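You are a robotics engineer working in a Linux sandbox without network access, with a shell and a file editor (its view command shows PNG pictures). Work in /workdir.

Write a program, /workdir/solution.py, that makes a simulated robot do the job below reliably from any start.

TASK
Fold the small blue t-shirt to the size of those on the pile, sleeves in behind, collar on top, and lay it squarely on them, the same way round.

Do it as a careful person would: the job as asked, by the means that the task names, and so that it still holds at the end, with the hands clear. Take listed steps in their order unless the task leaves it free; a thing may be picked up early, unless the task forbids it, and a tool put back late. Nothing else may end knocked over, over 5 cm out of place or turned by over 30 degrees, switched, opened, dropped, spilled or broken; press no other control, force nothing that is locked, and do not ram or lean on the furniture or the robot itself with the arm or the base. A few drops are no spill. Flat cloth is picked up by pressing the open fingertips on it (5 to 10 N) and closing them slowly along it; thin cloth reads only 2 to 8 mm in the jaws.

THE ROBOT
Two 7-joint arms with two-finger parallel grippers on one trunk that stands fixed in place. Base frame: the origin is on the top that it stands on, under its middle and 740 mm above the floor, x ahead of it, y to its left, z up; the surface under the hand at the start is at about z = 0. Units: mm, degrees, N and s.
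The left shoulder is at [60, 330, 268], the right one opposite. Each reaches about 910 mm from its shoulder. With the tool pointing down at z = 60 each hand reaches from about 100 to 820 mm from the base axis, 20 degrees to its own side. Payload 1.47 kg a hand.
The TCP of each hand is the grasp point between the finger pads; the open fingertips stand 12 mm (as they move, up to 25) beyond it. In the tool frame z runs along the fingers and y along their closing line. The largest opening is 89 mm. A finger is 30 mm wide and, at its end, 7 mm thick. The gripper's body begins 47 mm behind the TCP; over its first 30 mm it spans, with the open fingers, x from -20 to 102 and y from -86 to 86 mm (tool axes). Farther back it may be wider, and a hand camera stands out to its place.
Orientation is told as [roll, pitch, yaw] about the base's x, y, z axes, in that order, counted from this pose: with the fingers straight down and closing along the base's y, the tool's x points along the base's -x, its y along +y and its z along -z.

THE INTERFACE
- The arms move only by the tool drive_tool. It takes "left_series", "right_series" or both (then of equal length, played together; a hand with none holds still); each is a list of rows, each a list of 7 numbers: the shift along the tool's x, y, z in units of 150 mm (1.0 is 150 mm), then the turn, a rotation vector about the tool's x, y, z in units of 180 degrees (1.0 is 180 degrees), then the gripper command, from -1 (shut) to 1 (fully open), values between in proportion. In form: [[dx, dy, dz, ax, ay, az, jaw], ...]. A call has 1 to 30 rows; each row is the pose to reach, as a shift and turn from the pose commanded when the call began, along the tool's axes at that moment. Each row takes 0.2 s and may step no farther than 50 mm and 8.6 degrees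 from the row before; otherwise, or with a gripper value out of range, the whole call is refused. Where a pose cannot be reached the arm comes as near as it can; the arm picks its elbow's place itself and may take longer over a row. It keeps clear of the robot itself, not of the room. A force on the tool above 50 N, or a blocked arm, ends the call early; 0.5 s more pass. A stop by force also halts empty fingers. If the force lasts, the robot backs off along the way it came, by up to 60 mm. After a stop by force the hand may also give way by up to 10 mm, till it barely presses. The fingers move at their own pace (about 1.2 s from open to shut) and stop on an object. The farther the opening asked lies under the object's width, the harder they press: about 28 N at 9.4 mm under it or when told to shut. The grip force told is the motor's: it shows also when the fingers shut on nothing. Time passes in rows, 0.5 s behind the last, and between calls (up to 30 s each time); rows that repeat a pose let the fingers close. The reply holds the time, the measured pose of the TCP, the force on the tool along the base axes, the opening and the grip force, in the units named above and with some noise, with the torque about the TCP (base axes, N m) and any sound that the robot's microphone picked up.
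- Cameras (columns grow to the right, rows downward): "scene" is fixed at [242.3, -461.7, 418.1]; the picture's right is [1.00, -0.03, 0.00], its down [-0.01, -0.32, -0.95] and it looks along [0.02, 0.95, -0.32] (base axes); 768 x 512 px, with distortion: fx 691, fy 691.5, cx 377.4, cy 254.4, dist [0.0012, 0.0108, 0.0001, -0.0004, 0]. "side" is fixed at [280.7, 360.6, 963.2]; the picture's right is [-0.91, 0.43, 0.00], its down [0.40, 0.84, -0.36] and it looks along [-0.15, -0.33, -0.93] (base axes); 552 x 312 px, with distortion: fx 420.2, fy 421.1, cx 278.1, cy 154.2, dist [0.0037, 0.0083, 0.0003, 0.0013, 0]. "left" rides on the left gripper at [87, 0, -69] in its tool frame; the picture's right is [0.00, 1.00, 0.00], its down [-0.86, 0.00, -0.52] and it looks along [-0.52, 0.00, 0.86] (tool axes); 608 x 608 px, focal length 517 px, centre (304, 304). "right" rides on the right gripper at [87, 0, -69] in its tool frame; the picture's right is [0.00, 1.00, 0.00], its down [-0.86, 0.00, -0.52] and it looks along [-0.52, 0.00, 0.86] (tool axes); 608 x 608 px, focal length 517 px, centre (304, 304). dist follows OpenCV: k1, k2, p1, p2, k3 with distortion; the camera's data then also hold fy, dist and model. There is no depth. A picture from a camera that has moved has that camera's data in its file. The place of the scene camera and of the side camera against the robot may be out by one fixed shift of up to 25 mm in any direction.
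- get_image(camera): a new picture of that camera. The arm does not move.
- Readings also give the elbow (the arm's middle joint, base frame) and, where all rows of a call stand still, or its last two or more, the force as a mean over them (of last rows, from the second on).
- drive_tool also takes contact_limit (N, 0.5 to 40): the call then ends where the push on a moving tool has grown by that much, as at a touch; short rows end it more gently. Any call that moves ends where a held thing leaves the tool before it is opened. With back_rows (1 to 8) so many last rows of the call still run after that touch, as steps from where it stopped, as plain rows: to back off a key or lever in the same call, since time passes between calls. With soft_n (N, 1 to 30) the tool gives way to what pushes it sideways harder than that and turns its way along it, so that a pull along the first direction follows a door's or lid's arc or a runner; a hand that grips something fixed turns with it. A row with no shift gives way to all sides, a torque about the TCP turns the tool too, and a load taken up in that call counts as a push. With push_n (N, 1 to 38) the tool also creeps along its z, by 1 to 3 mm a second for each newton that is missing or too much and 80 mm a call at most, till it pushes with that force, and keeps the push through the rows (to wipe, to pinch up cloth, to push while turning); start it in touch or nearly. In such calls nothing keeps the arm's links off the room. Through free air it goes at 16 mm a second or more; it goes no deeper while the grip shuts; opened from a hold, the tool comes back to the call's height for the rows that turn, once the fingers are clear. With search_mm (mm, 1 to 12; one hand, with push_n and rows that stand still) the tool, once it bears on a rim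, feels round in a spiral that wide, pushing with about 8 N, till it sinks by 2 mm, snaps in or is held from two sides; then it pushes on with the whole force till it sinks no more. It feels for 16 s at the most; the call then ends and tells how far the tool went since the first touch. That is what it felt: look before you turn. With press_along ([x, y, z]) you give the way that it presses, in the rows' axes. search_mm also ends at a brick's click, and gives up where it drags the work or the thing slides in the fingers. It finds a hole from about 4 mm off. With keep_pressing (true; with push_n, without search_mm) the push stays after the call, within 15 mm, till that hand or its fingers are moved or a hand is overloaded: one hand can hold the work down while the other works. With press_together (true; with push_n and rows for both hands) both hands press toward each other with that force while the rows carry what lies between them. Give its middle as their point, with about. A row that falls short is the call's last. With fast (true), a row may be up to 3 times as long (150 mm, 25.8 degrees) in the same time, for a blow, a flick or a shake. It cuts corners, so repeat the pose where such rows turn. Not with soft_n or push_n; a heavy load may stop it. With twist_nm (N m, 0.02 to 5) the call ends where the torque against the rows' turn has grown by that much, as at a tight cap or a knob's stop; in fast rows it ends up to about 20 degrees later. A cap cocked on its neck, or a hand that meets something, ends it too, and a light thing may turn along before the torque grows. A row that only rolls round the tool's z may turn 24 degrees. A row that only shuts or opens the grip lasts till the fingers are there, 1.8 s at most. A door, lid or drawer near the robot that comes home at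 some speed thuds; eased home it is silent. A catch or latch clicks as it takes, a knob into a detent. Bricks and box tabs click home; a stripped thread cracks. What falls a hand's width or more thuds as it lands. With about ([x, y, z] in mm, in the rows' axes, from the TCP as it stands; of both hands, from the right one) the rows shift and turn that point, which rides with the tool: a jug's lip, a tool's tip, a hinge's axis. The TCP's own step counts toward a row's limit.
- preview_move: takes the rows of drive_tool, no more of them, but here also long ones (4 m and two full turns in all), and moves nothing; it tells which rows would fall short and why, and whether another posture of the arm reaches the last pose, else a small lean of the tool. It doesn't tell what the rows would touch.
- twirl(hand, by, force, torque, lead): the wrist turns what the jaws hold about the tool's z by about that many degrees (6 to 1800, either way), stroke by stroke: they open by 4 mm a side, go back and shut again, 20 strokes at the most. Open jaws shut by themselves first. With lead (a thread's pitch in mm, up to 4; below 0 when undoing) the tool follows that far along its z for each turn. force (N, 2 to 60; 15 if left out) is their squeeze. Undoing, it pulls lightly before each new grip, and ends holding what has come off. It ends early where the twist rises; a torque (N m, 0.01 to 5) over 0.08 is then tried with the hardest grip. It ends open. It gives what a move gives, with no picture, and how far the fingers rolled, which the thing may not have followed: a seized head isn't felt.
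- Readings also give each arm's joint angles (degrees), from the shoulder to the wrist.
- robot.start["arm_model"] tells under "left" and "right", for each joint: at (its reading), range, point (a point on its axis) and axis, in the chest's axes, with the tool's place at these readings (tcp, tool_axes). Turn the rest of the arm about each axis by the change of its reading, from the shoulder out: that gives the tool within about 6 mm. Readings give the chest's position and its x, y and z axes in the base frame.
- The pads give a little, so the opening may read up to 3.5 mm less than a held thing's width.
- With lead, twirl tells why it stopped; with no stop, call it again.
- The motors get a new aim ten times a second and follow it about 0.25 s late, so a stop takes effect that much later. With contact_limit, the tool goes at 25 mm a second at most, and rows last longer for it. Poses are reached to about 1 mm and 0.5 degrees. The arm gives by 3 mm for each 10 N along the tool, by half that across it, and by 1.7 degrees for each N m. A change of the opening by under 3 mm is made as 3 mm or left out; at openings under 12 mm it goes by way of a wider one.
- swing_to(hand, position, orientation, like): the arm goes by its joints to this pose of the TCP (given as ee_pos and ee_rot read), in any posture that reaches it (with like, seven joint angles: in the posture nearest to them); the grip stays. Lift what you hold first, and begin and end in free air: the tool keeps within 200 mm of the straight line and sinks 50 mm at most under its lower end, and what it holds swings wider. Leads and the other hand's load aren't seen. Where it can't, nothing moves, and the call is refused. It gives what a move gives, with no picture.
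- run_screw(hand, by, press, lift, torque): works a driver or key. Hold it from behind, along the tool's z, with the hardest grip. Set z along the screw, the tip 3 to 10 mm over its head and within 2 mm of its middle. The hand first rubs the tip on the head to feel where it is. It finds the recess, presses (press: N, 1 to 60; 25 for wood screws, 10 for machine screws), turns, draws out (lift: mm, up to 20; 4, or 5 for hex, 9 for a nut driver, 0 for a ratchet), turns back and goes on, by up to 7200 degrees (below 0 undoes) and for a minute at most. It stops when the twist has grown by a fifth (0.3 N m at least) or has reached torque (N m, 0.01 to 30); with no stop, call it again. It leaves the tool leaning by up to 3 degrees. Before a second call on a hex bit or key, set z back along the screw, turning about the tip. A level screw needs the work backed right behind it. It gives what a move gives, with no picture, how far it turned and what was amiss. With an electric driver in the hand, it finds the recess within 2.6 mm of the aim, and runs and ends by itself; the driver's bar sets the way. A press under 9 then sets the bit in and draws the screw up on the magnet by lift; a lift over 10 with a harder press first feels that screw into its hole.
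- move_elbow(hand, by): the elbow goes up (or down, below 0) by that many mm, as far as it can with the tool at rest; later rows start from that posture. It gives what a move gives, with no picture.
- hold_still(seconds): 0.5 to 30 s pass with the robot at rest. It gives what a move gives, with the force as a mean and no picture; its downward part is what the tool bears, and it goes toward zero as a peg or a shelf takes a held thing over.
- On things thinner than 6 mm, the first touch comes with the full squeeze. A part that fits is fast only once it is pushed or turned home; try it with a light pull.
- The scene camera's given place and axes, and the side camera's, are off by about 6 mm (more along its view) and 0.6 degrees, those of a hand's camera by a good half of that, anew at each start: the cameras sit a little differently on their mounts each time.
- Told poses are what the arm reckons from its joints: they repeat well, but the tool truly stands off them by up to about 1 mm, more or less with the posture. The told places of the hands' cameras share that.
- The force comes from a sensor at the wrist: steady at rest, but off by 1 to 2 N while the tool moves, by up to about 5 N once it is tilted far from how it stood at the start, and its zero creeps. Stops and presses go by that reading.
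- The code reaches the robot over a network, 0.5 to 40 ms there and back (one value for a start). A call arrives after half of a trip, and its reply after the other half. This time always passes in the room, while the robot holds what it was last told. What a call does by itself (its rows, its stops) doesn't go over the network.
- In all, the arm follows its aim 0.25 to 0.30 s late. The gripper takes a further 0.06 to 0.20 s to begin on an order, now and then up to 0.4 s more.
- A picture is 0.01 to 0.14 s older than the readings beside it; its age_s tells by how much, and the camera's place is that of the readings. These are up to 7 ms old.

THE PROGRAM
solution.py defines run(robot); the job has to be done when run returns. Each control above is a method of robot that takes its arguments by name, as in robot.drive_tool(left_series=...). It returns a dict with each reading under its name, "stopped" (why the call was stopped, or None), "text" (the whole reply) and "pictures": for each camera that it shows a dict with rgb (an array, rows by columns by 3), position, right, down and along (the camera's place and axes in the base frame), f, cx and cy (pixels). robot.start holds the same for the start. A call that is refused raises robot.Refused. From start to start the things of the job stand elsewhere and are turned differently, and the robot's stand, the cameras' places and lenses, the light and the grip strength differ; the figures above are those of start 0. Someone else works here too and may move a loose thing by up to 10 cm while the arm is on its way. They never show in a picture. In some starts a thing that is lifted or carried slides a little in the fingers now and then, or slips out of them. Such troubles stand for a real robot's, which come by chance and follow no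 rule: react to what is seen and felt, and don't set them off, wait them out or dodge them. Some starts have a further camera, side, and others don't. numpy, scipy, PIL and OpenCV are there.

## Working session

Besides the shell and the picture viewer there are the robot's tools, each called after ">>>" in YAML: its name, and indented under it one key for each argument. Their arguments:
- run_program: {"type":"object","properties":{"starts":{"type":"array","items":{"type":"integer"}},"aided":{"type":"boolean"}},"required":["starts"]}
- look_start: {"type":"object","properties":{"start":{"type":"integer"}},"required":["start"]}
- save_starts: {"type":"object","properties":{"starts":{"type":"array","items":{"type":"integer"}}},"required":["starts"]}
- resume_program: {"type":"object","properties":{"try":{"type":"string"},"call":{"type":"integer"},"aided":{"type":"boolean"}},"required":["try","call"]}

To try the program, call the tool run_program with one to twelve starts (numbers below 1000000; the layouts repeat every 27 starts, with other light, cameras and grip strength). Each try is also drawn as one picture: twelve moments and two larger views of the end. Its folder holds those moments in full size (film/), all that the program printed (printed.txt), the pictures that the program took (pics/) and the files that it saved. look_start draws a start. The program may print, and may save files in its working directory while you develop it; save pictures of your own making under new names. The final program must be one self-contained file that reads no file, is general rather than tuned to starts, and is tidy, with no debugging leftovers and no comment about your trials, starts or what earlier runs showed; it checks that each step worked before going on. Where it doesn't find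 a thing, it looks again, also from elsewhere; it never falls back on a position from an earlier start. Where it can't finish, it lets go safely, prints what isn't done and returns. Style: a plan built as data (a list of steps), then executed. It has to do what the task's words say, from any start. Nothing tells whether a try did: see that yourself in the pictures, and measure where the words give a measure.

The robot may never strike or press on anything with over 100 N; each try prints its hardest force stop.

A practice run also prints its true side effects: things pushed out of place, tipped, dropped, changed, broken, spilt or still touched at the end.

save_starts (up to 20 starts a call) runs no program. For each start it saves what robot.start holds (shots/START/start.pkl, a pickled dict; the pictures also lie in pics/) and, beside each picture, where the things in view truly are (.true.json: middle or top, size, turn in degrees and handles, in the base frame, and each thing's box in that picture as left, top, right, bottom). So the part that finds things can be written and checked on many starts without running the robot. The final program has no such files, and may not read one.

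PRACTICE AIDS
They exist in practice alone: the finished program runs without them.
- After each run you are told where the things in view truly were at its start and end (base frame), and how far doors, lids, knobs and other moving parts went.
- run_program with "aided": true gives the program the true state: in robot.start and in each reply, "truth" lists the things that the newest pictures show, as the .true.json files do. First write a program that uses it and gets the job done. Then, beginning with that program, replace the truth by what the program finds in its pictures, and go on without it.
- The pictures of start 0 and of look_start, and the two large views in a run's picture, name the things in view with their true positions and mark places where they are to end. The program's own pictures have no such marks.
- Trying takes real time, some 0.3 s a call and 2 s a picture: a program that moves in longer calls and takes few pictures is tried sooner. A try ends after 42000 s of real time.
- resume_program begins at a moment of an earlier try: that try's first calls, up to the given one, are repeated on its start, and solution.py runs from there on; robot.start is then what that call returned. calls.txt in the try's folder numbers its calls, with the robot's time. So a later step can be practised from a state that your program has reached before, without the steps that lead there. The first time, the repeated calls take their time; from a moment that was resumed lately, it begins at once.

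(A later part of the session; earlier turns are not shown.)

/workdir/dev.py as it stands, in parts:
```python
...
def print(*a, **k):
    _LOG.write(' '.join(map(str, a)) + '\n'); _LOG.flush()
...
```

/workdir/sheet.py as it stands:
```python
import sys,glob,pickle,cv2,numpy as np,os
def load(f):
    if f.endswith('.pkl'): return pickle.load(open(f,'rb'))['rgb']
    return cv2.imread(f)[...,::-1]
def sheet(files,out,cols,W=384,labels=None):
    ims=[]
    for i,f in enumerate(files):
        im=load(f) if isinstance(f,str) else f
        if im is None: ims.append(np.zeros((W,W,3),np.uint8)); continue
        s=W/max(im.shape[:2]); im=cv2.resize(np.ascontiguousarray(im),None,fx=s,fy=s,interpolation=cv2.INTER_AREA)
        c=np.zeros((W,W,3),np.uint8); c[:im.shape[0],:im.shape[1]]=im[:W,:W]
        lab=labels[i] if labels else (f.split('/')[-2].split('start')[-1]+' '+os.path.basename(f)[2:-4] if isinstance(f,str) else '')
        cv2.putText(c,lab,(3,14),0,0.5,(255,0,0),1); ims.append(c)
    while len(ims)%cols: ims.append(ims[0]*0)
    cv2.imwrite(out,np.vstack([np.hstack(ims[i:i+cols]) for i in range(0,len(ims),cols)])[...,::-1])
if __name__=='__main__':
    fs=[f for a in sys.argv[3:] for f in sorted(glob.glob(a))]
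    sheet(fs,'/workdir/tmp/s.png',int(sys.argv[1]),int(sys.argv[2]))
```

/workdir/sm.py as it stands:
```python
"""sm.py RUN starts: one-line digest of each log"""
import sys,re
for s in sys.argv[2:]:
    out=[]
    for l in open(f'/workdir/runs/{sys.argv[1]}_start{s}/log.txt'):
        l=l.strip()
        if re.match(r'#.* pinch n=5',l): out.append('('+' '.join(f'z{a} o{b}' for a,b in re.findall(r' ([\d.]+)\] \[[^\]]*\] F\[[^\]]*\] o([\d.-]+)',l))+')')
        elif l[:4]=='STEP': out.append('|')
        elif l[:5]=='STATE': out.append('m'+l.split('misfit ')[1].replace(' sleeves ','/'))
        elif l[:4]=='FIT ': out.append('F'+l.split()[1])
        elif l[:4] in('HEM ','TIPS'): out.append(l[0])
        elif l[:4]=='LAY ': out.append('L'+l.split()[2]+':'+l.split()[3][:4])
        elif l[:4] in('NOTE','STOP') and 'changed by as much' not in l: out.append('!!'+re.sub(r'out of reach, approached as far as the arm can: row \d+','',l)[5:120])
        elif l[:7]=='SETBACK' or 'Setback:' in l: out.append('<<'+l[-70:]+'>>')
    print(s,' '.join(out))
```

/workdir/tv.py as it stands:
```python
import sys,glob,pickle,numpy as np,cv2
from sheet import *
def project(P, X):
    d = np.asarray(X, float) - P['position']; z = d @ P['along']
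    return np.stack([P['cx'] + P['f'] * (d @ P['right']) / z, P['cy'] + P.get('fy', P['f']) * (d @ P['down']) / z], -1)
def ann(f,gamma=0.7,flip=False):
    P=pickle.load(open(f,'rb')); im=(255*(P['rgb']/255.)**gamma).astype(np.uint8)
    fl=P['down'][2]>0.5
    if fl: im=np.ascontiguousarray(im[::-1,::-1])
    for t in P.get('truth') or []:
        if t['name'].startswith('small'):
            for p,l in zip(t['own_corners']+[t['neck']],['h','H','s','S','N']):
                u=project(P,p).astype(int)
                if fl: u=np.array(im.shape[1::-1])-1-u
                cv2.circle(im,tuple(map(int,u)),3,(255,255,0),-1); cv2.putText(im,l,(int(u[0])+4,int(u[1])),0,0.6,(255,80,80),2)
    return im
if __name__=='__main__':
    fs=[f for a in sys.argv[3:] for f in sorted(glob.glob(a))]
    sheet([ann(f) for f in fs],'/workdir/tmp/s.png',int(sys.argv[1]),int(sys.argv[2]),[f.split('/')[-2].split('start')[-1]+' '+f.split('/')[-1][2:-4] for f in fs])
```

>>> run_program:
  starts: [24,12,18,21,22,3,8,10,9,15,0,11]
  aided: true

```text
start 24: the program ran to its end; ended at 166 s after 73 calls; force stops 0; side effects: none; picture: runs/012_start24/film.png
truly, at the start (base frame, mm): small blue t-shirt middle [325.0, 50.0, 26.0], its own corners (two of the hem, then the upper outer ends) [[342.0, 40.0, 1.0], [318.0, 103.0, 1.0], [303.0, 142.0, 5.0], [378.0, -34.0, 1.0]], the middle of its top edge [344.0, 163.0, 1.0], 24% lying open; folded blue t-shirt middle [363.0, -308.0, 52.0], turned -77.0 degrees; folded blue t-shirt middle [368.0, -299.0, 31.0], turned -76.0 degrees; folded blue t-shirt middle [364.0, -305.0, 10.0], turned -79.0 degrees; clothes basket middle [454.0, 510.0, 25.0], turned -90.0 degrees; washing powder box middle [699.0, 520.0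, 65.0], turned -85.0 degrees
truly, at the end (base frame, mm): small blue t-shirt middle [354.0, -302.0, 76.0], its own corners (two of the hem, then the upper outer ends) [[441.0, -248.0, 74.0], [454.0, -337.0, 70.0], [385.0, -257.0, 95.0], [400.0, -320.0, 67.0]], the middle of its top edge [474.0, -273.0, 63.0], 27% lying open; folded blue t-shirt middle [363.0, -308.0, 52.0], turned -77.0 degrees; folded blue t-shirt middle [368.0, -299.0, 31.0], turned -76.0 degrees; folded blue t-shirt middle [364.0, -305.0, 10.0], turned -79.0 degrees

start 12: the program ran to its end; ended at 117 s after 47 calls; force stops 0; side effects: none; picture: runs/012_start12/film.png
truly, at the start (base frame, mm): small blue t-shirt middle [313.0, -3.0, 26.0], its own corners (two of the hem, then the upper outer ends) [[331.0, -7.0, 1.0], [289.0, 45.0, 1.0], [262.0, 77.0, 5.0], [389.0, -65.0, 1.0]], the middle of its top edge [295.0, 111.0, 1.0], 24% lying open; folded blue t-shirt middle [290.0, -360.0, 52.0], turned -77.0 degrees; folded blue t-shirt middle [296.0, -350.0, 31.0], turned -76.0 degrees; folded blue t-shirt middle [292.0, -356.0, 10.0], turned -79.0 degrees; clothes basket middle [404.0, 460.0, 25.0], turned -90.0 degrees
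truly, at the end (base frame, mm): small blue t-shirt middle [395.0, 14.0, 6.0], its own corners (two of the hem, then the upper outer ends) [[646.0, 85.0, 22.0], [540.0, -181.0, 5.0], [202.0, -138.0, 7.0], [348.0, 190.0, 7.0]], the middle of its top edge [202.0, 96.0, 2.0], 85% lying open
ion.py", line 1143, in run
    _run(Spy(robot))
    ~~~~^^^^^^^^^^^^
  File "solution.py", line 1095, in run
    step(job, *arguments)
    ~~~~^^^^^^^^^^^^^^^^^
  File "solution.py", line 961, in spread
    raise Setback("the shirt does not lie flat")
<run_path>.Setback: the shirt does not lie flat

start 18: the program ran to its end; ended at 110 s after 47 calls; force stops 0; side effects: none; picture: runs/012_start18/film.png
truly, at the start (base frame, mm): small blue t-shirt middle [321.0, 2.0, 26.0], its own corners (two of the hem, then the upper outer ends) [[340.0, 3.0, 1.0], [286.0, 42.0, 1.0], [251.0, 66.0, 5.0], [411.0, -38.0, 1.0]], the middle of its top edge [274.0, 107.0, 1.0], 24% lying open; folded blue t-shirt middle [290.0, -366.0, 52.0], turned -65.0 degrees; folded blue t-shirt middle [292.0, -364.0, 31.0], turned -64.0 degrees; folded blue t-shirt middle [290.0, -371.0, 10.0], turned -66.0 degrees; clothes basket middle [454.0, 510.0, 25.0], turned -90.0 degrees
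truly, at the end (base frame, mm): small blue t-shirt middle [466.0, 77.0, 6.0], its own corners (two of the hem, then the upper outer ends) [[344.0, 300.0, 2.0], [600.0, 283.0, 4.0], [564.0, -45.0, 5.0], [281.0, -10.0, 1.0]], the middle of its top edge [475.0, -103.0, 2.0], 83% lying open; folded blue t-shirt middle [290.0, -366.0, 52.0], turned -65.0 degrees; folded blue t-shirt middle [292.0, -364.0, 31.0], turned -64.0 degrees
ion.py", line 1143, in run
    _run(Spy(robot))
    ~~~~^^^^^^^^^^^^
  File "solution.py", line 1095, in run
    step(job, *arguments)
    ~~~~^^^^^^^^^^^^^^^^^
  File "solution.py", line 961, in spread
    raise Setback("the shirt does not lie flat")
<run_path>.Setback: the shirt does not lie flat

start 21: the program ran to its end; ended at 96 s after 44 calls; force stops 0; side effects: none; picture: runs/012_start21/film.png
truly, at the start (base frame, mm): small blue t-shirt middle [300.0, -40.0, 26.0], its own corners (two of the hem, then the upper outer ends) [[318.0, -45.0, 1.0], [278.0, 9.0, 1.0], [253.0, 42.0, 5.0], [373.0, -106.0, 1.0]], the middle of its top edge [288.0, 74.0, 1.0], 24% lying open; folded blue t-shirt middle [349.0, -353.0, 52.0], turned -67.0 degrees; folded blue t-shirt middle [352.0, -350.0, 31.0], turned -66.0 degrees; folded blue t-shirt middle [350.0, -356.0, 10.0], turned -68.0 degrees; clothes basket middle [454.0, 410.0, 25.0], turned -90.0 degrees
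truly, at the end (base frame, mm): small blue t-shirt middle [359.0, 75.0, 6.0], its own corners (two of the hem, then the upper outer ends) [[569.0, 207.0, 18.0], [562.0, 44.0, 14.0], [251.0, 82.0, 15.0], [256.0, 269.0, 9.0]], the middle of its top edge [164.0, 34.0, 2.0], 73% lying open; folded blue t-shirt middle [349.0, -353.0, 52.0], turned -67.0 degrees; folded blue t-shirt middle [352.0, -350.0, 31.0], turned -66.0 degrees; folded blue t-shirt middle [350.0, -356.0, 10.0], turned -68.0 degrees
self.frame, side, crease, sleeve, cuff, corner)), 30)
                  ~~~~~~~~~~^^^^^^^^^^^^^^^^^^^^^^^^^^^^^^^^^^^^^^^^^^^^^^^^^^^^^^^^^^^^^^^^^^^^^
  File "solution.py", line 813, in pinch
    raise Setback("the hands do not reach the cloth")
<run_path>.Setback: the hands do not reach the cloth

start 22: the program ran to its end; ended at 164 s after 75 calls; force stops 0; side effects: none; picture: runs/012_start22/film.png
truly, at the start (base frame, mm): small blue t-shirt middle [327.0, 69.0, 26.0], its own corners (two of the hem, then the upper outer ends) [[344.0, 62.0, 1.0], [309.0, 120.0, 1.0], [287.0, 155.0, 5.0], [394.0, -3.0, 1.0]], the middle of its top edge [324.0, 184.0, 1.0], 24% lying open; folded blue t-shirt middle [367.0, -391.0, 52.0], turned -75.0 degrees; folded blue t-shirt middle [372.0, -383.0, 31.0], turned -73.0 degrees; clothes basket middle [454.0, 510.0, 25.0], turned -90.0 degrees; folded blue t-shirt middle [368.0, -388.0, 10.0], turned -76.0 degrees
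truly, at the end (base frame, mm): small blue t-shirt middle [363.0, -394.0, 75.0], its own corners (two of the hem, then the upper outer ends) [[420.0, -319.0, 67.0], [461.0, -429.0, 81.0], [431.0, -375.0, 70.0], [412.0, -402.0, 68.0]], the middle of its top edge [485.0, -381.0, 62.0], 30% lying open; folded blue t-shirt middle [367.0, -391.0, 52.0], turned -75.0 degrees; folded blue t-shirt middle [372.0, -383.0, 31.0], turned -73.0 degrees; folded blue t-shirt middle [368.0, -388.0, 10.0], turned -76.0 degrees

start 3: the program ran to its end; ended at 38 s after 18 calls; force stops 0; side effects: wear tee is still touched; picture: runs/012_start3/film.png
truly, at the start (base frame, mm): small blue t-shirt middle [343.0, 5.0, 26.0], its own corners (two of the hem, then the upper outer ends) [[358.0, -7.0, 1.0], [342.0, 58.0, 1.0], [331.0, 99.0, 5.0], [386.0, -84.0, 1.0]], the middle of its top edge [375.0, 115.0, 1.0], 24% lying open; folded blue t-shirt middle [378.0, -311.0, 52.0], turned -103.0 degrees; folded blue t-shirt middle [384.0, -314.0, 31.0], turned -102.0 degrees; folded blue t-shirt middle [377.0, -317.0, 10.0], turned -105.0 degrees; clothes basket middle [454.0, 510.0, 25.0], turned -90.0 degrees
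truly, at the end (base frame, mm): small blue t-shirt middle [296.0, 176.0, 12.0], its own corners (two of the hem, then the upper outer ends) [[191.0, -8.0, 2.0], [430.0, -4.0, 2.0], [444.0, 202.0, 21.0], [144.0, 184.0, 12.0]], the middle of its top edge [355.0, 259.0, 20.0], 58% lying open; clothes basket middle [454.0, 510.0, 25.0], turned -90.0 degrees
or h, path in paths.items()}, step=42)
               ^^^^^^^^^^^^^^^^^^^^^^^^^^^^^^^^^^^^^^^
  File "solution.py", line 786, in move
    raise Setback(stopped)
<run_path>.Setback: stopped in row 5 (left hand): the arm was blocked (arm near the other arm); the commanded pose is now the measured one

start 8: the program ran to its end; ended at 105 s after 47 calls; force stops 0; side effects: none; picture: runs/012_start8/film.png
truly, at the start (base frame, mm): small blue t-shirt middle [296.0, 68.0, 26.0], its own corners (two of the hem, then the upper outer ends) [[313.0, 60.0, 1.0], [284.0, 120.0, 1.0], [266.0, 158.0, 5.0], [355.0, -11.0, 1.0]], the middle of its top edge [306.0, 183.0, 1.0], 23% lying open; folded blue t-shirt middle [448.0, -291.0, 52.0], turned -113.0 degrees; folded blue t-shirt middle [454.0, -287.0, 31.0], turned -112.0 degrees; folded blue t-shirt middle [446.0, -289.0, 10.0], turned -115.0 degrees; clothes basket middle [454.0, 510.0, 25.0], turned -90.0 degrees
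truly, at the end (base frame, mm): small blue t-shirt middle [351.0, 41.0, 7.0], its own corners (two of the hem, then the upper outer ends) [[568.0, 159.0, 24.0], [556.0, -75.0, 4.0], [216.0, -154.0, 3.0], [276.0, 201.0, 17.0]], the middle of its top edge [145.0, 73.0, 3.0], 83% lying open
ion.py", line 1143, in run
    _run(Spy(robot))
    ~~~~^^^^^^^^^^^^
  File "solution.py", line 1095, in run
    step(job, *arguments)
    ~~~~^^^^^^^^^^^^^^^^^
  File "solution.py", line 961, in spread
    raise Setback("the shirt does not lie flat")
<run_path>.Setback: the shirt does not lie flat

start 10: the program ran to its end; ended at 83 s after 39 calls; force stops 0; side effects: none; picture: runs/012_start10/film.png
truly, at the start (base frame, mm): small blue t-shirt middle [346.0, -134.0, 26.0], its own corners (two of the hem, then the upper outer ends) [[360.0, -147.0, 1.0], [351.0, -81.0, 1.0], [346.0, -39.0, 5.0], [378.0, -227.0, 1.0]], the middle of its top edge [391.0, -28.0, 1.0], 24% lying open; folded blue t-shirt middle [232.0, -480.0, 52.0], turned -89.0 degrees; folded blue t-shirt middle [240.0, -474.0, 31.0], turned -88.0 degrees; clothes basket middle [454.0, 310.0, 25.0], turned -90.0 degrees
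truly, at the end (base frame, mm): small blue t-shirt middle [377.0, -48.0, 4.0], its own corners (two of the hem, then the upper outer ends) [[594.0, 108.0, 6.0], [602.0, -191.0, 13.0], [281.0, -285.0, 4.0], [264.0, 181.0, 7.0]], the middle of its top edge [182.0, -52.0, 2.0], 95% lying open; folded blue t-shirt middle [232.0, -480.0, 52.0], turned -89.0 degrees; folded blue t-shirt middle [240.0, -474.0, 31.0], turned -88.0 degrees
self.frame, side, crease, sleeve, cuff, corner)), 30)
                  ~~~~~~~~~~^^^^^^^^^^^^^^^^^^^^^^^^^^^^^^^^^^^^^^^^^^^^^^^^^^^^^^^^^^^^^^^^^^^^^
  File "solution.py", line 813, in pinch
    raise Setback("the hands do not reach the cloth")
<run_path>.Setback: the hands do not reach the cloth

start 9: the program ran to its end; ended at 142 s after 62 calls; force stops 0; side effects: none; picture: runs/012_start9/film.png
truly, at the start (base frame, mm): small blue t-shirt middle [403.0, 135.0, 26.0], its own corners (two of the hem, then the upper outer ends) [[420.0, 127.0, 1.0], [388.0, 186.0, 1.0], [367.0, 223.0, 5.0], [466.0, 59.0, 1.0]], the middle of its top edge [406.0, 250.0, 1.0], 24% lying open; folded blue t-shirt middle [435.0, -130.0, 52.0], turned -111.0 degrees; folded blue t-shirt middle [440.0, -128.0, 31.0], turned -110.0 degrees; folded blue t-shirt middle [432.0, -130.0, 10.0], turned -112.0 degrees; clothes basket middle [454.0, 660.0, 25.0], turned -90.0 degrees
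truly, at the end (base frame, mm): small blue t-shirt middle [410.0, -106.0, 78.0], its own corners (two of the hem, then the upper outer ends) [[501.0, -47.0, 32.0], [409.0, -190.0, 72.0], [483.0, -102.0, 77.0], [444.0, -159.0, 63.0]], the middle of its top edge [540.0, -158.0, 64.0], 29% lying open; folded blue t-shirt middle [435.0, -130.0, 52.0], turned -111.0 degrees; folded blue t-shirt middle [440.0, -128.0, 31.0], turned -110.0 degrees; folded blue t-shirt middle [432.0, -130.0, 10.0], turned -112.0 degrees

start 15: the program ran to its end; ended at 124 s after 46 calls; force stops 0; side effects: wear tee is still touched; picture: runs/012_start15/film.png
truly, at the start (base frame, mm): small blue t-shirt middle [162.0, 74.0, 26.0], its own corners (two of the hem, then the upper outer ends) [[179.0, 65.0, 1.0], [153.0, 127.0, 1.0], [136.0, 165.0, 5.0], [218.0, -7.0, 1.0]], the middle of its top edge [177.0, 188.0, 1.0], 24% lying open; folded blue t-shirt middle [280.0, -231.0, 52.0], turned -99.0 degrees; folded blue t-shirt middle [285.0, -233.0, 31.0], turned -98.0 degrees; folded blue t-shirt middle [279.0, -240.0, 10.0], turned -101.0 degrees; washing powder box middle [499.0, 520.0, 65.0], turned -85.0 degrees
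truly, at the end (base frame, mm): small blue t-shirt middle [273.0, 117.0, 9.0], its own corners (two of the hem, then the upper outer ends) [[353.0, 321.0, 4.0], [382.0, 276.0, 15.0], [197.0, 45.0, 22.0], [237.0, 18.0, 25.0]], the middle of its top edge [179.0, -62.0, 2.0], 51% lying open; clothes basket middle [254.0, 510.0, 25.0], turned -90.0 degrees; washing powder box middle [499.0, 520.0, 65.0], turned -85.0 degrees
~~~~~^^^^^^^^^^^^^^^^^^^^^^^^^^^^^^^^^^^^^^^^^^^^^^^^^^^
  File "solution.py", line 816, in pinch
    self.check_hold(paths)
    ~~~~~~~~~~~~~~~^^^^^^^
  File "solution.py", line 822, in check_hold
    raise Setback(f"the {hand} hand holds no cloth")
<run_path>.Setback: the left hand holds no cloth

start 0: the program ran to its end; ended at 124 s after 49 calls; force stops 0; side effects: wear pile was pushed out of place; picture: runs/012_start0/film.png
truly, at the start (base frame, mm): small blue t-shirt middle [292.0, 147.0, 26.0], its own corners (two of the hem, then the upper outer ends) [[309.0, 139.0, 1.0], [279.0, 199.0, 1.0], [260.0, 237.0, 5.0], [353.0, 70.0, 1.0]], the middle of its top edge [299.0, 262.0, 1.0], 24% lying open; folded blue t-shirt middle [315.0, -107.0, 52.0], turned -70.0 degrees; clothes basket middle [354.0, 660.0, 25.0], turned -90.0 degrees; folded blue t-shirt middle [318.0, -103.0, 31.0], turned -68.0 degrees; folded blue t-shirt middle [316.0, -109.0, 10.0], turned -71.0 degrees; washing powder box middle [599.0, 670.0, 65.0], turned -85.0 degrees
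truly, at the end (base frame, mm): small blue t-shirt middle [390.0, 168.0, 9.0], its own corners (two of the hem, then the upper outer ends) [[286.0, 417.0, 2.0], [151.0, 155.0, 9.0], [385.0, -62.0, 70.0], [584.0, 302.0, 3.0]], the middle of its top edge [442.0, 102.0, 15.0], 80% lying open
ion.py", line 1143, in run
    _run(Spy(robot))
    ~~~~^^^^^^^^^^^^
  File "solution.py", line 1095, in run
    step(job, *arguments)
    ~~~~^^^^^^^^^^^^^^^^^
  File "solution.py", line 961, in spread
    raise Setback("the shirt does not lie flat")
<run_path>.Setback: the shirt does not lie flat

start 11: the program ran to its end; ended at 95 s after 37 calls; force stops 0; side effects: none; picture: runs/012_start11/film.png
truly, at the start (base frame, mm): small blue t-shirt middle [419.0, 197.0, 26.0], its own corners (two of the hem, then the upper outer ends) [[433.0, 184.0, 1.0], [425.0, 250.0, 1.0], [419.0, 292.0, 5.0], [450.0, 104.0, 1.0]], the middle of its top edge [465.0, 303.0, 1.0], 24% lying open; folded blue t-shirt middle [410.0, -46.0, 52.0], turned -93.0 degrees; folded blue t-shirt middle [415.0, -43.0, 31.0], turned -92.0 degrees; folded blue t-shirt middle [409.0, -51.0, 10.0], turned -94.0 degrees; clothes basket middle [454.0, 710.0, 25.0], turned -90.0 degrees
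truly, at the end (base frame, mm): small blue t-shirt middle [308.0, 213.0, 8.0], its own corners (two of the hem, then the upper outer ends) [[489.0, 371.0, 13.0], [510.0, 164.0, 15.0], [190.0, 189.0, 19.0], [182.0, 319.0, 7.0]], the middle of its top edge [117.0, 159.0, 2.0], 62% lying open; folded blue t-shirt middle [418.0, -47.0, 52.0], turned -105.0 degrees; folded blue t-shirt middle [425.0, -49.0, 31.0], turned -104.0 degrees; folded blue t-shirt middle [412.0, -54.0, 10.0], turned -98.0 degrees
self.frame, side, crease, sleeve, cuff, corner)), 30)
                  ~~~~~~~~~~^^^^^^^^^^^^^^^^^^^^^^^^^^^^^^^^^^^^^^^^^^^^^^^^^^^^^^^^^^^^^^^^^^^^^
  File "solution.py", line 813, in pinch
    raise Setback("the hands do not reach the cloth")
<run_path>.Setback: the hands do not reach the cloth
```

```bash
cd /workdir && python3 sm.py 012 24 12 18 21 22 3 8 10 9 15 0 11 | sed 's/(z[^)]*)//g' | cut -c1-420; rm -f tmp/s.png; python3 stg.py 012 1 9 0.42 24 12 18 21 22 8
```

```text
24 | | m50.44/-40.0 T F22  L277:21.7 m20.76/-16.0 H F25  L256:25.0 m0.71/18.0 H F25  L280:25.0 m0.6/42.0 | | F25  | F22  | F21  | F15 
12 | | m50.44/-38.0 T F19  L260:21.7 !!right hand  (row 9: the arm would meet the other arm; short by 87.0 mm and 2.0 degrees) m18.16/-10.0 H F22  L255:21.7 m5.12/24.0 H F22  L269:21.7 m1.92/16.0 H F22  L257:21.7 m1.22/34.0 <<<run_path>.Setback: the shirt does not lie flat>>
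18 | | m50.44/-40.0 T F20  L279:21.7 m31.37/-10.0 H F11  L243:25.0 m3.84/-2.0 H F25  L155:21.7 m6.72/6.0 H F25  L320:25.0 m1.24/32.0 <<<run_path>.Setback: the shirt does not lie flat>>
21 | | m45.83/-52.0 T F18  L266:18.2 m18.16/28.0 H F25  L269:25.0 m0.36/30.0 | F20  | F25  | F22 !!right hand  (row 5: the arm would meet the other arm; short by 14.0 mm and 4.0 degrees) <<<run_path>.Setback: the hands do not reach the cloth>>
22 | | m50.44/-44.0 T F22  L260:21.7 !!left hand  (row 3: the arm would meet the other arm; short by 58.0 mm and 4.0 degrees) m18.16/16.0 H F25  L265:25.0 m0.47/14.0 H F25  L282:25.0 m0.49/10.0 | | F25  | F18  | F22  | F17 
3 | | m45.58/-52.0 T F22  L265:21.7 !!stopped in row 5 (left hand): the arm was blocked (arm near the other arm); the commanded pose is now the measured  <<d (arm near the other arm); the commanded pose is now the measured one>>
8 | | m50.44/-42.0 T F22  L270:21.7 !!right hand  (row 8: the arm would meet the other arm; short by 7.0 mm and 0.0 degrees) m18.16/-4.0 H F22  L223:25.0 m18.16/12.0 H F21  L274:21.7 m1.72/6.0 H F22  L221:25.0 m1.85/12.0 <<<run_path>.Setback: the shirt does not lie flat>>
10 | | m50.44/-34.0 T F18  L274:18.2 m18.16/6.0 H F25  L265:25.0 m0.36/58.0 | F19  | F22 !!right hand  (row 11: the arm would meet the other arm; short by 40.0 mm and 2.0 degrees) <<<run_path>.Setback: the hands do not reach the cloth>>
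9 | | m50.44/-42.0 T F22  L264:21.7 m18.16/12.0 H F-3  L277:21.7 m0.38/50.0 | | F7  | F8  | F9  | F20 
15 | | m50.44/-40.0 T F1  L268:14.5 m18.16/14.0 H F-16  L264:18.5 m0.96/28.0 | | F15  | F0  | F-5  <<<run_path>.Setback: the left hand holds no cloth>>
0 | | m43.4/-52.0 T F8  L262:21.7 m19.92/4.0 H F18  L254:18.5 m1.44/36.0 H F18  L270:18.5 m1.04/26.0 H F18  L360:2.70 m18.16/0.0 <<<run_path>.Setback: the shirt does not lie flat>>
11 | | m50.44/-32.0 T F18  L268:18.2 m19.69/16.0 H F5  L270:4.43 m0.98/38.0 | | F-1  | F3 !!right hand  (row 8: the arm would meet the other arm; short by 12.0 mm and 3.0 degrees) <<<run_path>.Setback: the hands do not reach the cloth>>
```

View /workdir/tmp/s.png

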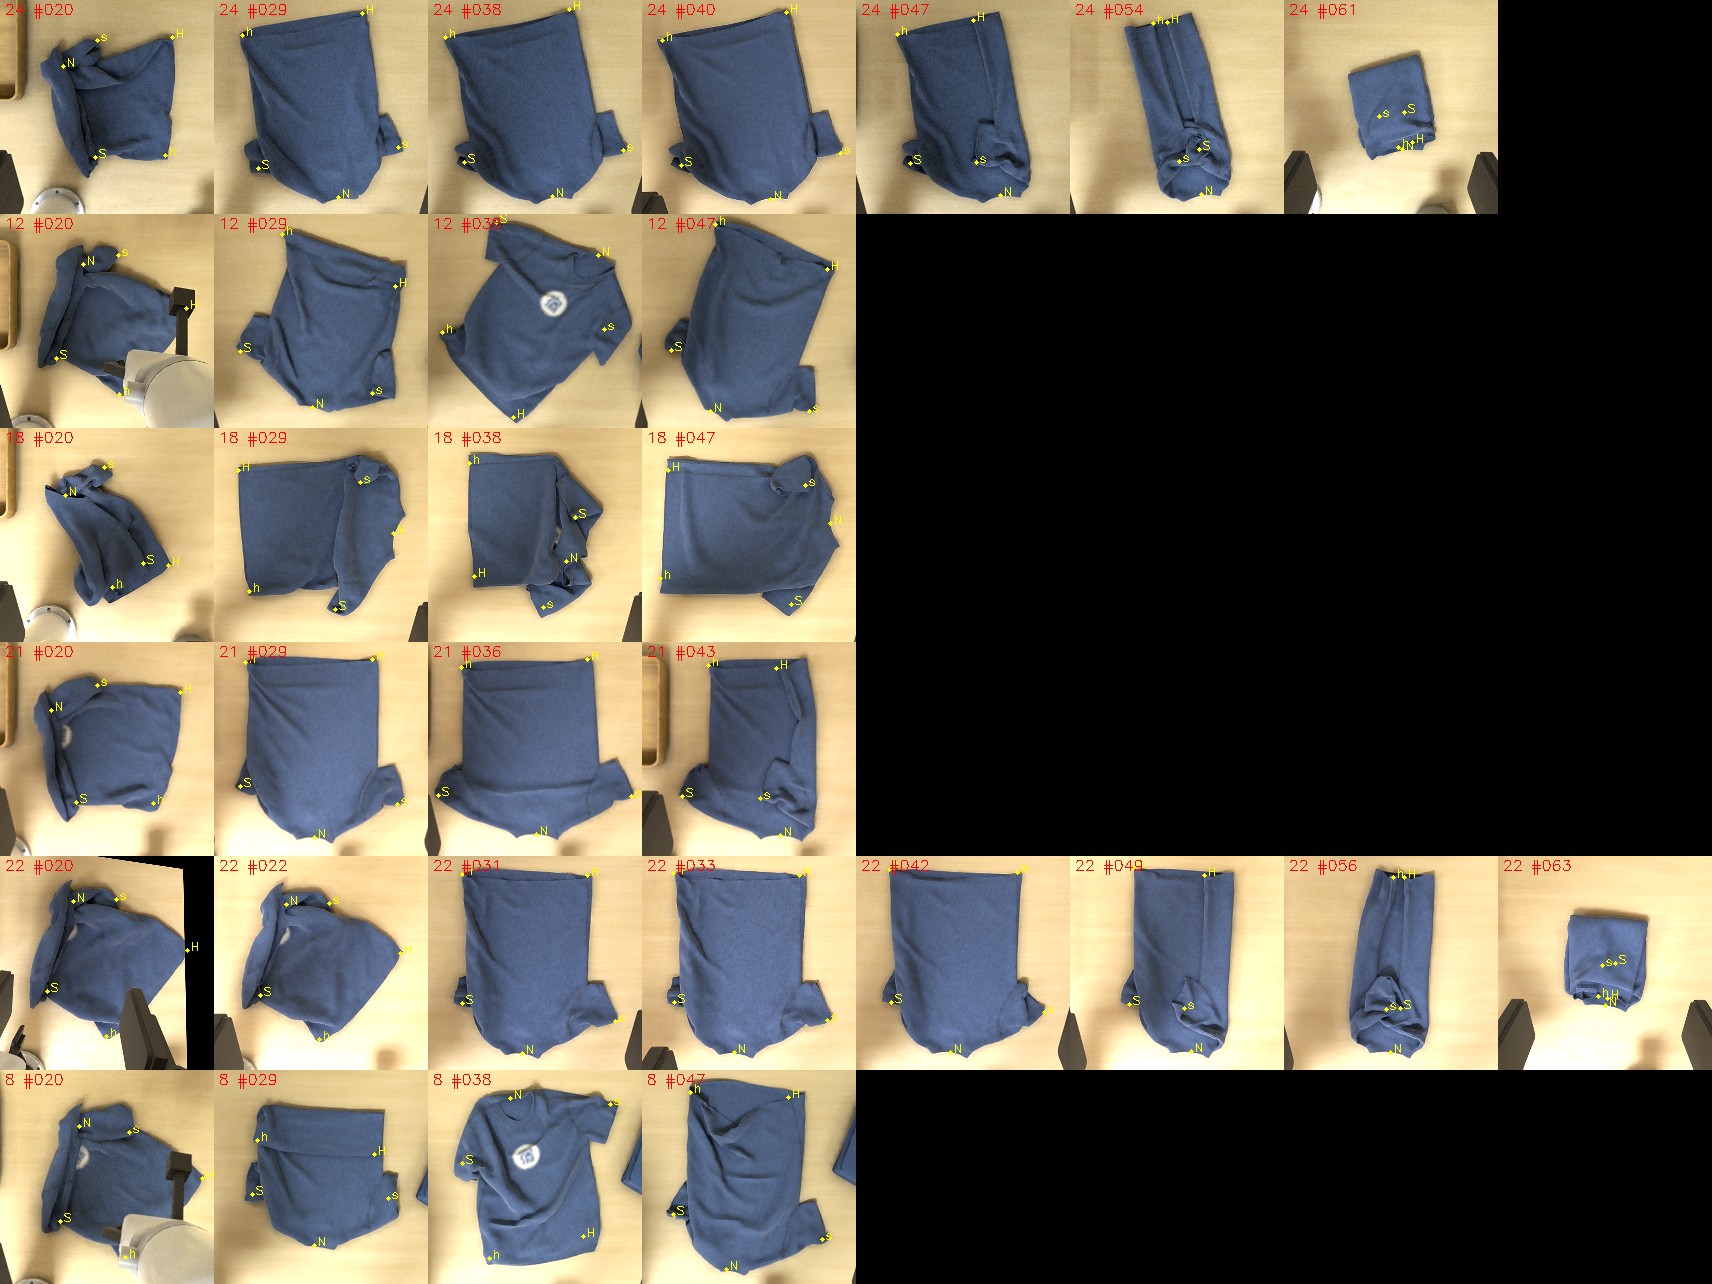

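```bash
cd /workdir && rm -f tmp/s.png && python3 tv.py 3 560 "runs/012_start24/v_*stack*" "runs/012_start22/v_*stack*" "runs/012_start9/v_*stack*"; for s in 24 22 9; do grep -A40 "STEP lay the shirt" runs/012_start$s/log.txt | cut -c1-210 | grep -v "pic\|travel"; grep "^FRAME" runs/012_start$s/log.txt | tail -2; done
```

```text
STEP lay the shirt on the pile
      T [185 84 5] [196 50 10] [259 128 10] [268 68 24] [180 74 2] 0.26 42.0 q [54 -43 -25 104 -18 114 28] [54 -75 -16 148 -38 84 44]
FIT 15 {'left': [[356, 182, 24, 103, 0, 0, 0], [237, -264, 109, 89, 0, 0, 30]], 'right': [[389, 56, 24, -77, 0, 0, 0], [268, -395, 112, -76, 0, 10, 30]]}
      T [185 84 5] [196 50 10] [259 128 10] [268 68 24] [180 74 2] 0.26 42.0 q [32 -19 -6 153 -3 46 132] [59 14 -10 117 3 50 125]
#65 [2820s t=150.1] pinch n=3 l:[356 182 43.0] [0 0 -77] F[-0.3, 0.0, 0.4] o50.0 g0.1 r:[388 56 41.8] [0 0 102] F[0.1, -0.1, 0.6] o50.0 g0.1
      T [185 84 5] [196 50 10] [259 128 10] [268 68 24] [180 74 2] 0.26 42.0 q [32 -3 -5 157 -1 26 130] [58 24 -8 120 5 37 123]
#66 [2927s t=152.8] pinch n=5 l:[357 181 33.8] [-0 -0 -77] F[-1.7, -0.1, 8.0] o7.2 g28.3 r:[389 58 32.9] [0 -0 103] F[-0.8, -0.2, 8.5] o7.6 g28.0
      T [203 89 5] [214 52 10] [270 130 10] [287 72 24] [193 76 4] 0.24 40.0 q [32 -1 -5 157 0 24 129] [57 25 -8 120 6 36 123]
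#67 [3058s t=157.6] stack n=21 l:[489 -192 323.8] [-5 -19 -75] F[0.1, -1.8, -0.4] o6.8 g27.4 r:[519 -327 323.0] [-0 0 104] F[-0.3, 2.0, 0.3] o7.2 g27.8
      T [478 -241 119] [503 -303 121] [522 -223 184] [493 -291 181] [530 -251 96] 0.09 327.0 q [40 30 9 66 9 70 150] [40 -5 -38 106 -4 78 80]
#69 [3169s t=161.2] put_down n=15 l:[273 -256 108.1] [0 0 -88] F[0.7, -0.8, 1.2] o6.8 g27.9 r:[299 -387 114.2] [-7 -7 104] F[0.1, 1.1, -0.1] o7.2 g27.9
      T [441 -248 75] [454 -338 71] [387 -259 95] [400 -320 67] [476 -276 62] 0.25 116.0 q [64 37 9 86 -6 58 166] [18 -51 -46 170 -32 52 80]
#70 [3211s t=163.2] put_down n=5 l:[238 -264 217.2] [0 0 -91] F[-0.1, 0.2, -0.2] o30.0 g0.0 r:[266 -395 223.7] [-2 -9 104] F[0.2, 0.3, 0.1] o30.0 g0.2
      T [441 -248 74] [454 -337 70] [385 -257 95] [400 -320 67] [474 -273 63] 0.27 100.0 q [66 31 10 77 -6 73 166] [18 -63 -33 156 -20 82 80]
      T [441 -248 74] [454 -337 70] [385 -257 95] [400 -320 67] [474 -273 63] 0.27 100.0 q [58 -44 -26 104 -20 116 31] [46 -73 -14 148 -33 79 38]
FRAME [164.4  71.1] -166.5 L [83. 89. 87. 87. 89. 89. 85. 81.] R [91. 87. 87. 83. 81. 81. 83. 85.] top [31. 17.  7.  9. 11.  9. -1. 13. 41.] bottom [441. 435. 433. 435. 435. 435. 435. 437. 423.]
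FRAME [169.7  73.3] -167.3 L [  81.   89.   87.   87. -299. -299. -299. -299.] R [  91.   89.   89.   85. -299. -299. -299. -299.] top [13. 11.  9. 11. 11.  9.  3. 15. 21.] bottom [213. 213. 215. 215. 217. 219. 219. 219. 221.]
STEP lay the shirt on the pile
      T [237 89 7] [231 68 4] [310 80 13] [315 48 14] [216 72 2] 0.26 44.0 q [46 -40 -22 104 -15 113 23] [16 -71 -17 149 -20 71 8]
FIT 17 {'left': [[420, 137, 24, -94, 0, 0, 0], [236, -353, 107, -73, 0, -10, 30]], 'right': [[409, -9, 27, -94, 1, 17, 0], [277, -495, 107, -73, 0, 10, 30]]}
      T [237 89 7] [231 68 4] [310 80 13] [315 48 14] [216 72 2] 0.26 44.0 q [93 -8 -64 138 -10 46 -58] [15 1 24 135 21 34 116]
#67 [2919s t=147.2] pinch n=3 l:[418 137 43.0] [0 -0 86] F[0.0, -0.5, 1.2] o50.0 g0.2 r:[408 -16 46.5] [0 -16 86] F[0.0, 0.4, 0.1] o50.0 g0.0
      T [237 89 7] [231 68 4] [310 81 13] [315 48 14] [216 72 2] 0.26 44.0 q [86 16 -55 141 25 33 -84] [16 15 23 138 20 19 114]
#68 [3000s t=149.8] pinch n=5 l:[419 136 35.6] [0 0 86] F[-1.8, -0.7, 9.2] o6.1 g27.7 r:[411 -10 32.6] [0 -16 86] F[0.1, -1.3, 8.8] o6.8 g27.7
      T [252 89 7] [247 65 6] [321 80 13] [329 46 17] [228 68 2] 0.25 41.0 q [84 17 -53 140 27 32 -85] [17 18 23 137 20 16 114]
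#69 [3133s t=155.6] stack n=22 l:[478 -269 317.9] [-8 30 105] F[0.2, -1.3, -0.6] o5.1 g28.2 r:[524 -415 310.8] [0 0 107] F[-0.3, 1.0, 0.2] o6.5 g28.1
      T [477 -310 122] [500 -397 104] [487 -349 148] [494 -369 167] [526 -347 81] 0.11 318.0 q [80 34 -38 73 32 50 -35] [2 -1 -12 105 -0 77 63]
#71 [3209s t=158.1] put_down n=10 l:[272 -340 107.2] [3 9 107] F[0.3, 0.0, 1.5] o5.1 g28.5 r:[309 -484 105.8] [-3 -10 107] F[0.8, 0.5, 1.2] o6.8 g27.5
      T [420 -319 67] [460 -428 81] [431 -375 71] [412 -402 69] [485 -381 62] 0.28 102.0 q [90 51 -30 70 31 57 -16] [-7 -21 -31 157 -4 48 41]
#72 [3253s t=161.1] put_down n=5 l:[236 -352 214.9] [3 9 107] F[0.1, -0.1, 0.3] o30.3 g0.1 r:[275 -495 215.2] [-3 -10 107] F[0.1, 0.1, 0.2] o29.6 g0.0
      T [420 -319 67] [461 -429 81] [431 -375 70] [412 -402 68] [485 -381 62] 0.3 98.0 q [92 47 -32 59 27 71 -10] [-12 -38 -27 148 -8 73 43]
      T [420 -319 67] [461 -429 81] [431 -375 70] [412 -402 68] [485 -381 62] 0.3 98.0 q [80 -52 -30 102 -28 122 45] [10 -71 -15 150 -16 69 2]
FRAME [198.5  77.6] -186.4 L [81. 85. 79. 75. 71. 69. 67. 61.] R [ 95. 103. 103. 105. 103.  99.  89.  81.] top [23. 15.  5.  9. 11.  9.  5. 15. 33.] bottom [423. 435. 433. 435. 433. 435. 437. 437. 135.]
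FRAME [208.4  70.7] -184.0 L [  83.   85.   81.   81. -299. -299. -299. -299.] R [ 103.  105.  103.  101. -299. -299. -299. -299.] top [23. 19.  9. 11. 11.  7.  1. 15. 39.] bottom [213. 213. 215. 215. 215. 217. 213. 213. 209.]
STEP lay the shirt on the pile
      T [197 259 26] [228 169 23] [248 207 8] [247 152 19] [161 205 3] 0.26 65.0 q [14 -36 -8 106 -4 110 7] [24 -38 13 136 -12 56 40]
FIT 20 {'left': [[383, 207, 26, 73, -2, -7, 0], [340, -27, 102, 70, 0, 0, 30]], 'right': [[358, 87, 26, -107, -2, -7, 0], [299, -141, 102, -110, 0, 0, 30]]}
      T [197 259 26] [228 169 23] [248 207 8] [247 152 19] [161 205 3] 0.26 65.0 q [3 -17 14 150 16 47 78] [22 24 38 106 -18 63 175]
#54 [2639s t=124.6] pinch n=3 l:[382 209 44.2] [0 -8 -107] F[-0.2, 0.3, 0.3] o50.4 g0.1 r:[359 90 44.4] [-0 7 72] F[-0.2, 0.0, -0.1] o49.6 g0.0
      T [198 259 27] [229 169 24] [248 207 8] [247 152 20] [161 205 3] 0.27 64.0 q [3 -1 15 154 18 28 75] [34 30 24 110 -18 51 176]
#55 [2718s t=127.1] pinch n=5 l:[382 206 34.6] [0 -8 -107] F[-1.9, -0.3, 9.5] o6.8 g28.5 r:[358 91 33.8] [0 6 73] F[-1.7, 0.7, 8.3] o6.8 g27.7
      T [218 255 27] [243 159 25] [257 204 8] [260 145 23] [171 202 2] 0.25 57.0 q [4 1 15 154 17 26 76] [34 31 24 110 -19 48 176]
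#56 [2898s t=132.4] stack n=23 l:[589 -110 337.5] [16 -13 -112] F[-0.3, -0.2, -0.8] o6.4 g27.8 r:[552 -233 336.0] [-0 1 70] F[0.2, 0.1, 0.0] o6.4 g27.8
      T [576 -91 142] [527 -204 175] [576 -146 164] [549 -194 189] [601 -185 87] 0.1 338.0 q [19 32 29 65 -9 67 114] [11 5 0 94 -1 82 122]
#58 [3026s t=136.0] put_down n=15 l:[373 -38 104.6] [1 -0 -110] F[1.1, -1.2, 4.2] o6.4 g28.0 r:[332 -155 104.2] [-0 1 70] F[1.2, 0.1, 2.6] o6.4 g27.9
      T [502 -48 33] [418 -193 73] [496 -109 78] [457 -165 63] [556 -165 61] 0.28 104.0 q [23 13 27 124 -9 44 126] [20 -16 14 156 5 40 140]
#59 [3117s t=139.8] put_down n=5 l:[340 -25 211.9] [0 -0 -110] F[0.1, 0.0, -0.3] o30.4 g0.0 r:[298 -141 213.4] [0 1 70] F[-0.2, -0.3, 0.1] o29.6 g0.0
      T [501 -47 32] [409 -190 72] [483 -102 77] [444 -159 63] [540 -158 64] 0.29 100.0 q [23 -3 29 122 2 60 121] [23 -33 14 148 8 65 141]
      T [501 -47 32] [409 -190 72] [483 -102 77] [444 -159 63] [540 -158 64] 0.29 100.0 q [28 -37 -15 105 -9 110 13] [42 -35 0 133 -24 60 50]
FRAME [148.3 199.4] 164.1 L [79. 75. 77. 77. 69. 61. 41. -3.] R [87. 89. 93. 93. 95. 89. 85. 83.] top [ 31.  17.   5.   7.   9.   9.   3.  13. 539.] bottom [427. 423. 423. 419. 411. 409. 395. 325. -79.]
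FRAME [154.6 203.7] 162.5 L [  77.   75.   77.   77. -299. -299. -299. -299.] R [  89.   93.   93.   95. -299. -299. -299. -299.] top [ 27.  19.   5.   9.   9.   7.   1.  15. 539.] bottom [223. 227. 227. 233. 245. 245. 239. 233. -79.]
```

View /workdir/tmp/s.png

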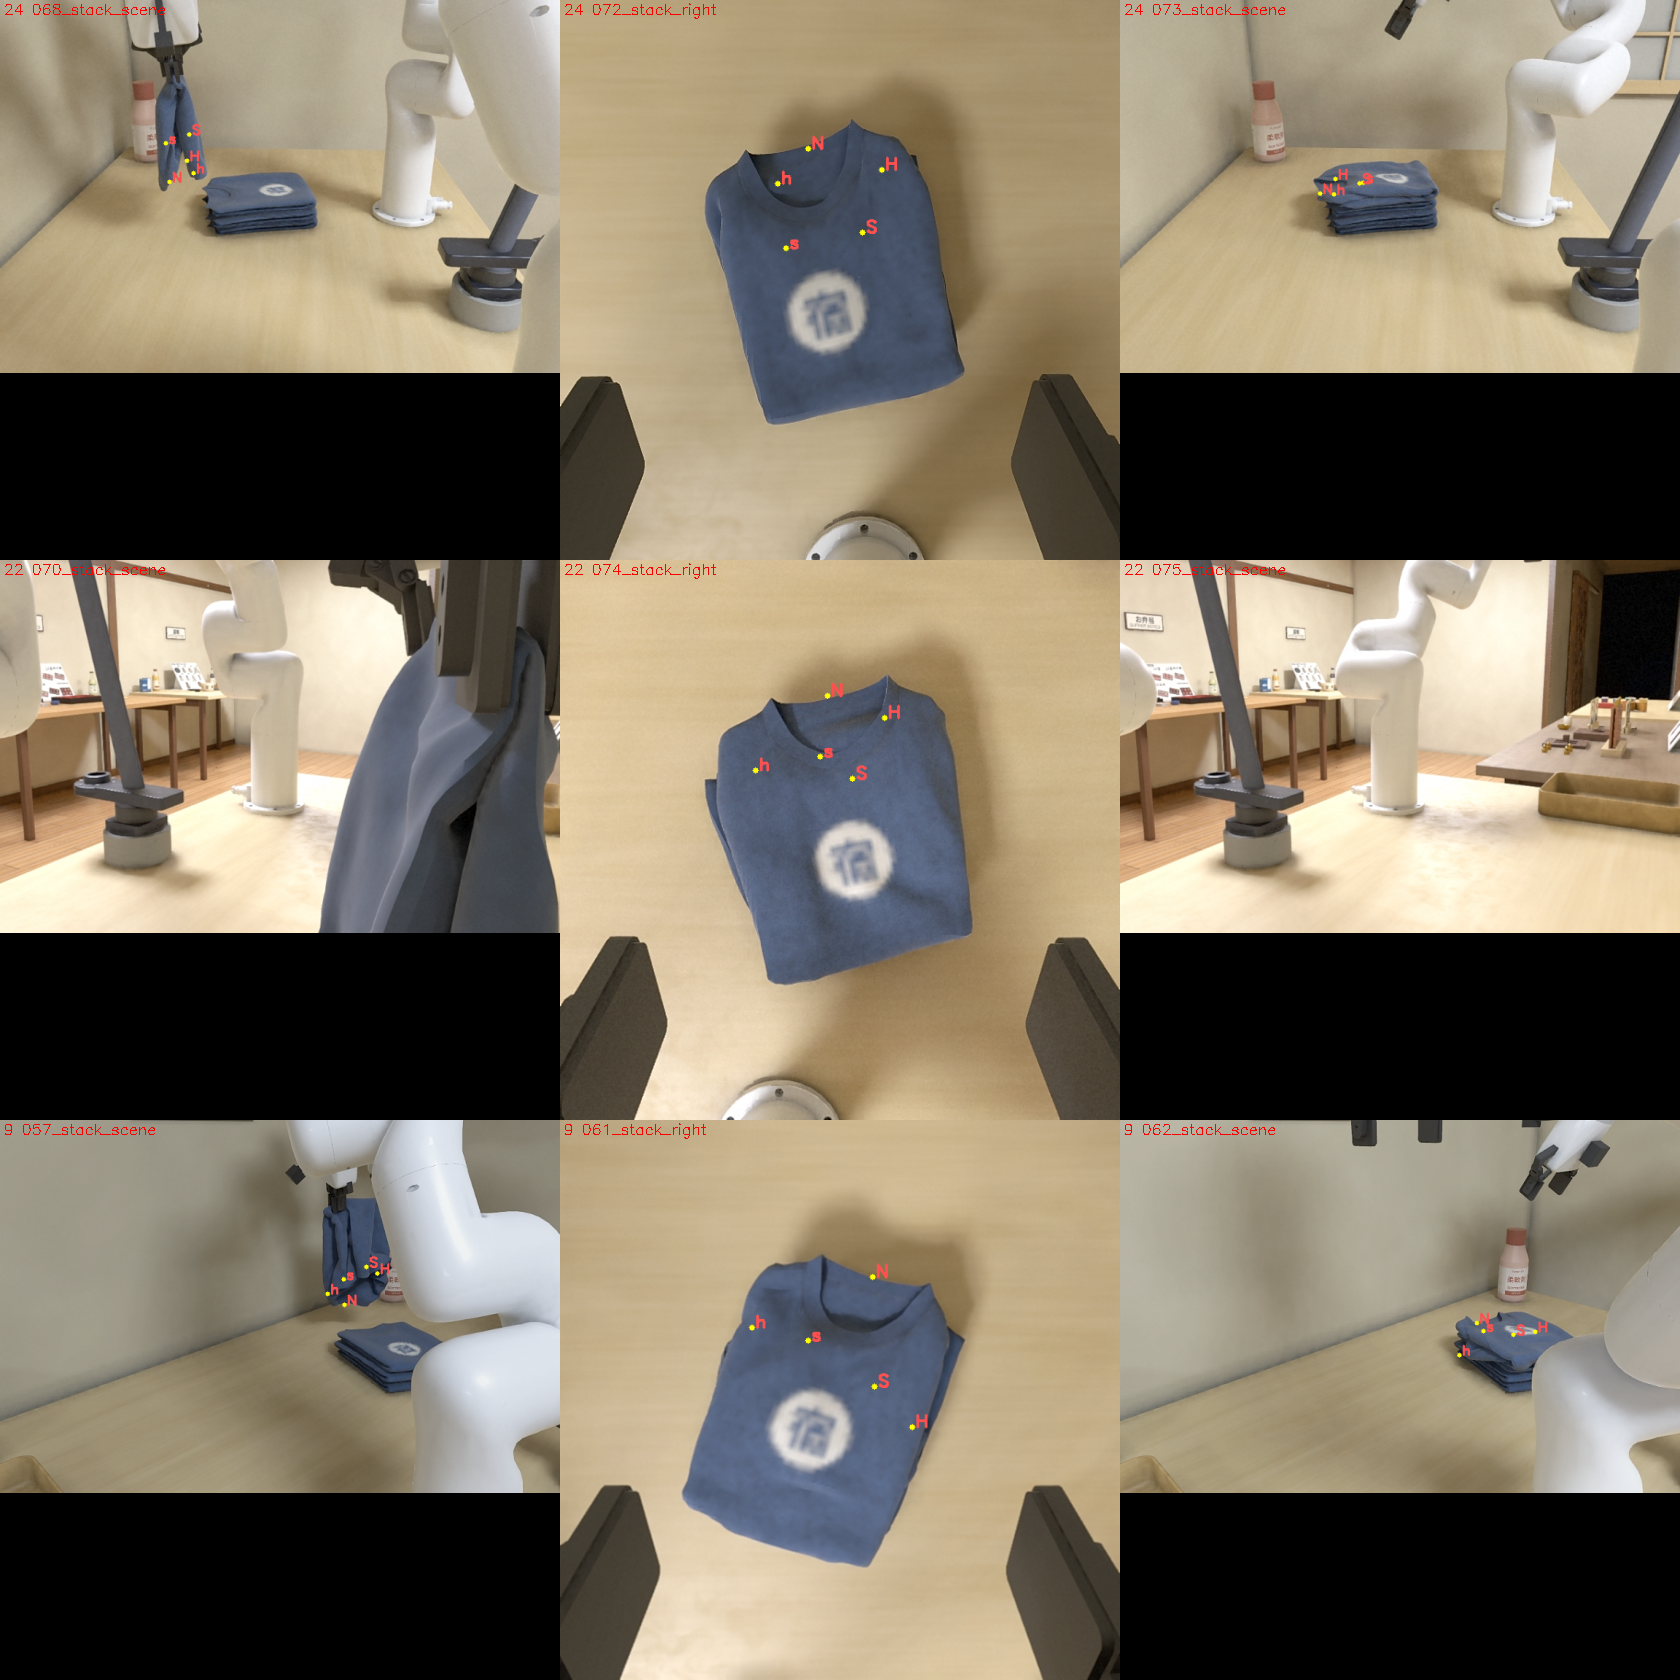

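```bash
cd /workdir && rm -f tmp/s.png; python3 stg.py 012 1 7 0.52 10 9 15 0 11; python3 - <<'E'
import pickle,glob
for s in (0,11):
    last=None
    for f in sorted(glob.glob(f'/workdir/runs/012_start{s}/v_*')):
        T=[t for t in pickle.load(open(f,'rb'))['truth'] or [] if t['name'].startswith('folded')]
        if T:
            t=max(T,key=lambda t:t['centre'][2]); k=(t['centre'],t['yaw'])
            if k!=last: print(s,f[-28:],k); last=k
E
grep -h "SITE\|TIPS\|PILE" runs/012_start0/log.txt runs/012_start11/log.txt | cut -c1-150
```

```text
0 t0/v_007_find_pile_right.pkl ([315.0, -107.0, 52.0], -70.0)
11 11/v_007_find_pile_right.pkl ([410.0, -46.0, 52.0], -93.0)
PILE [ 311.4 -101.1] 21.49081373714524 180.25244252183924 216.69883389040007 46.85664030123496 0.9298397482290849 wall 686.0
SITE [136.4 285.7] 157.14373575804981 [18.5 14.9 15.2  8.5]
TIPS [258.7 278. ] [373.8  38. ] [375.  60.] -90 7.895595550537109
PILE [402.9 -48.3] -1.928327497459901 181.67766654258645 218.16071447344342 53.77715985824119 0.9266573809826063 wall 790.0
SITE [ 89.2 170.5] 184.8269488071977 [ 9.4 14.5 -5.5 -8.7]
TIPS [434.7 341.4] [463.   76.4] [398.6 123.7] -82 18.25
```

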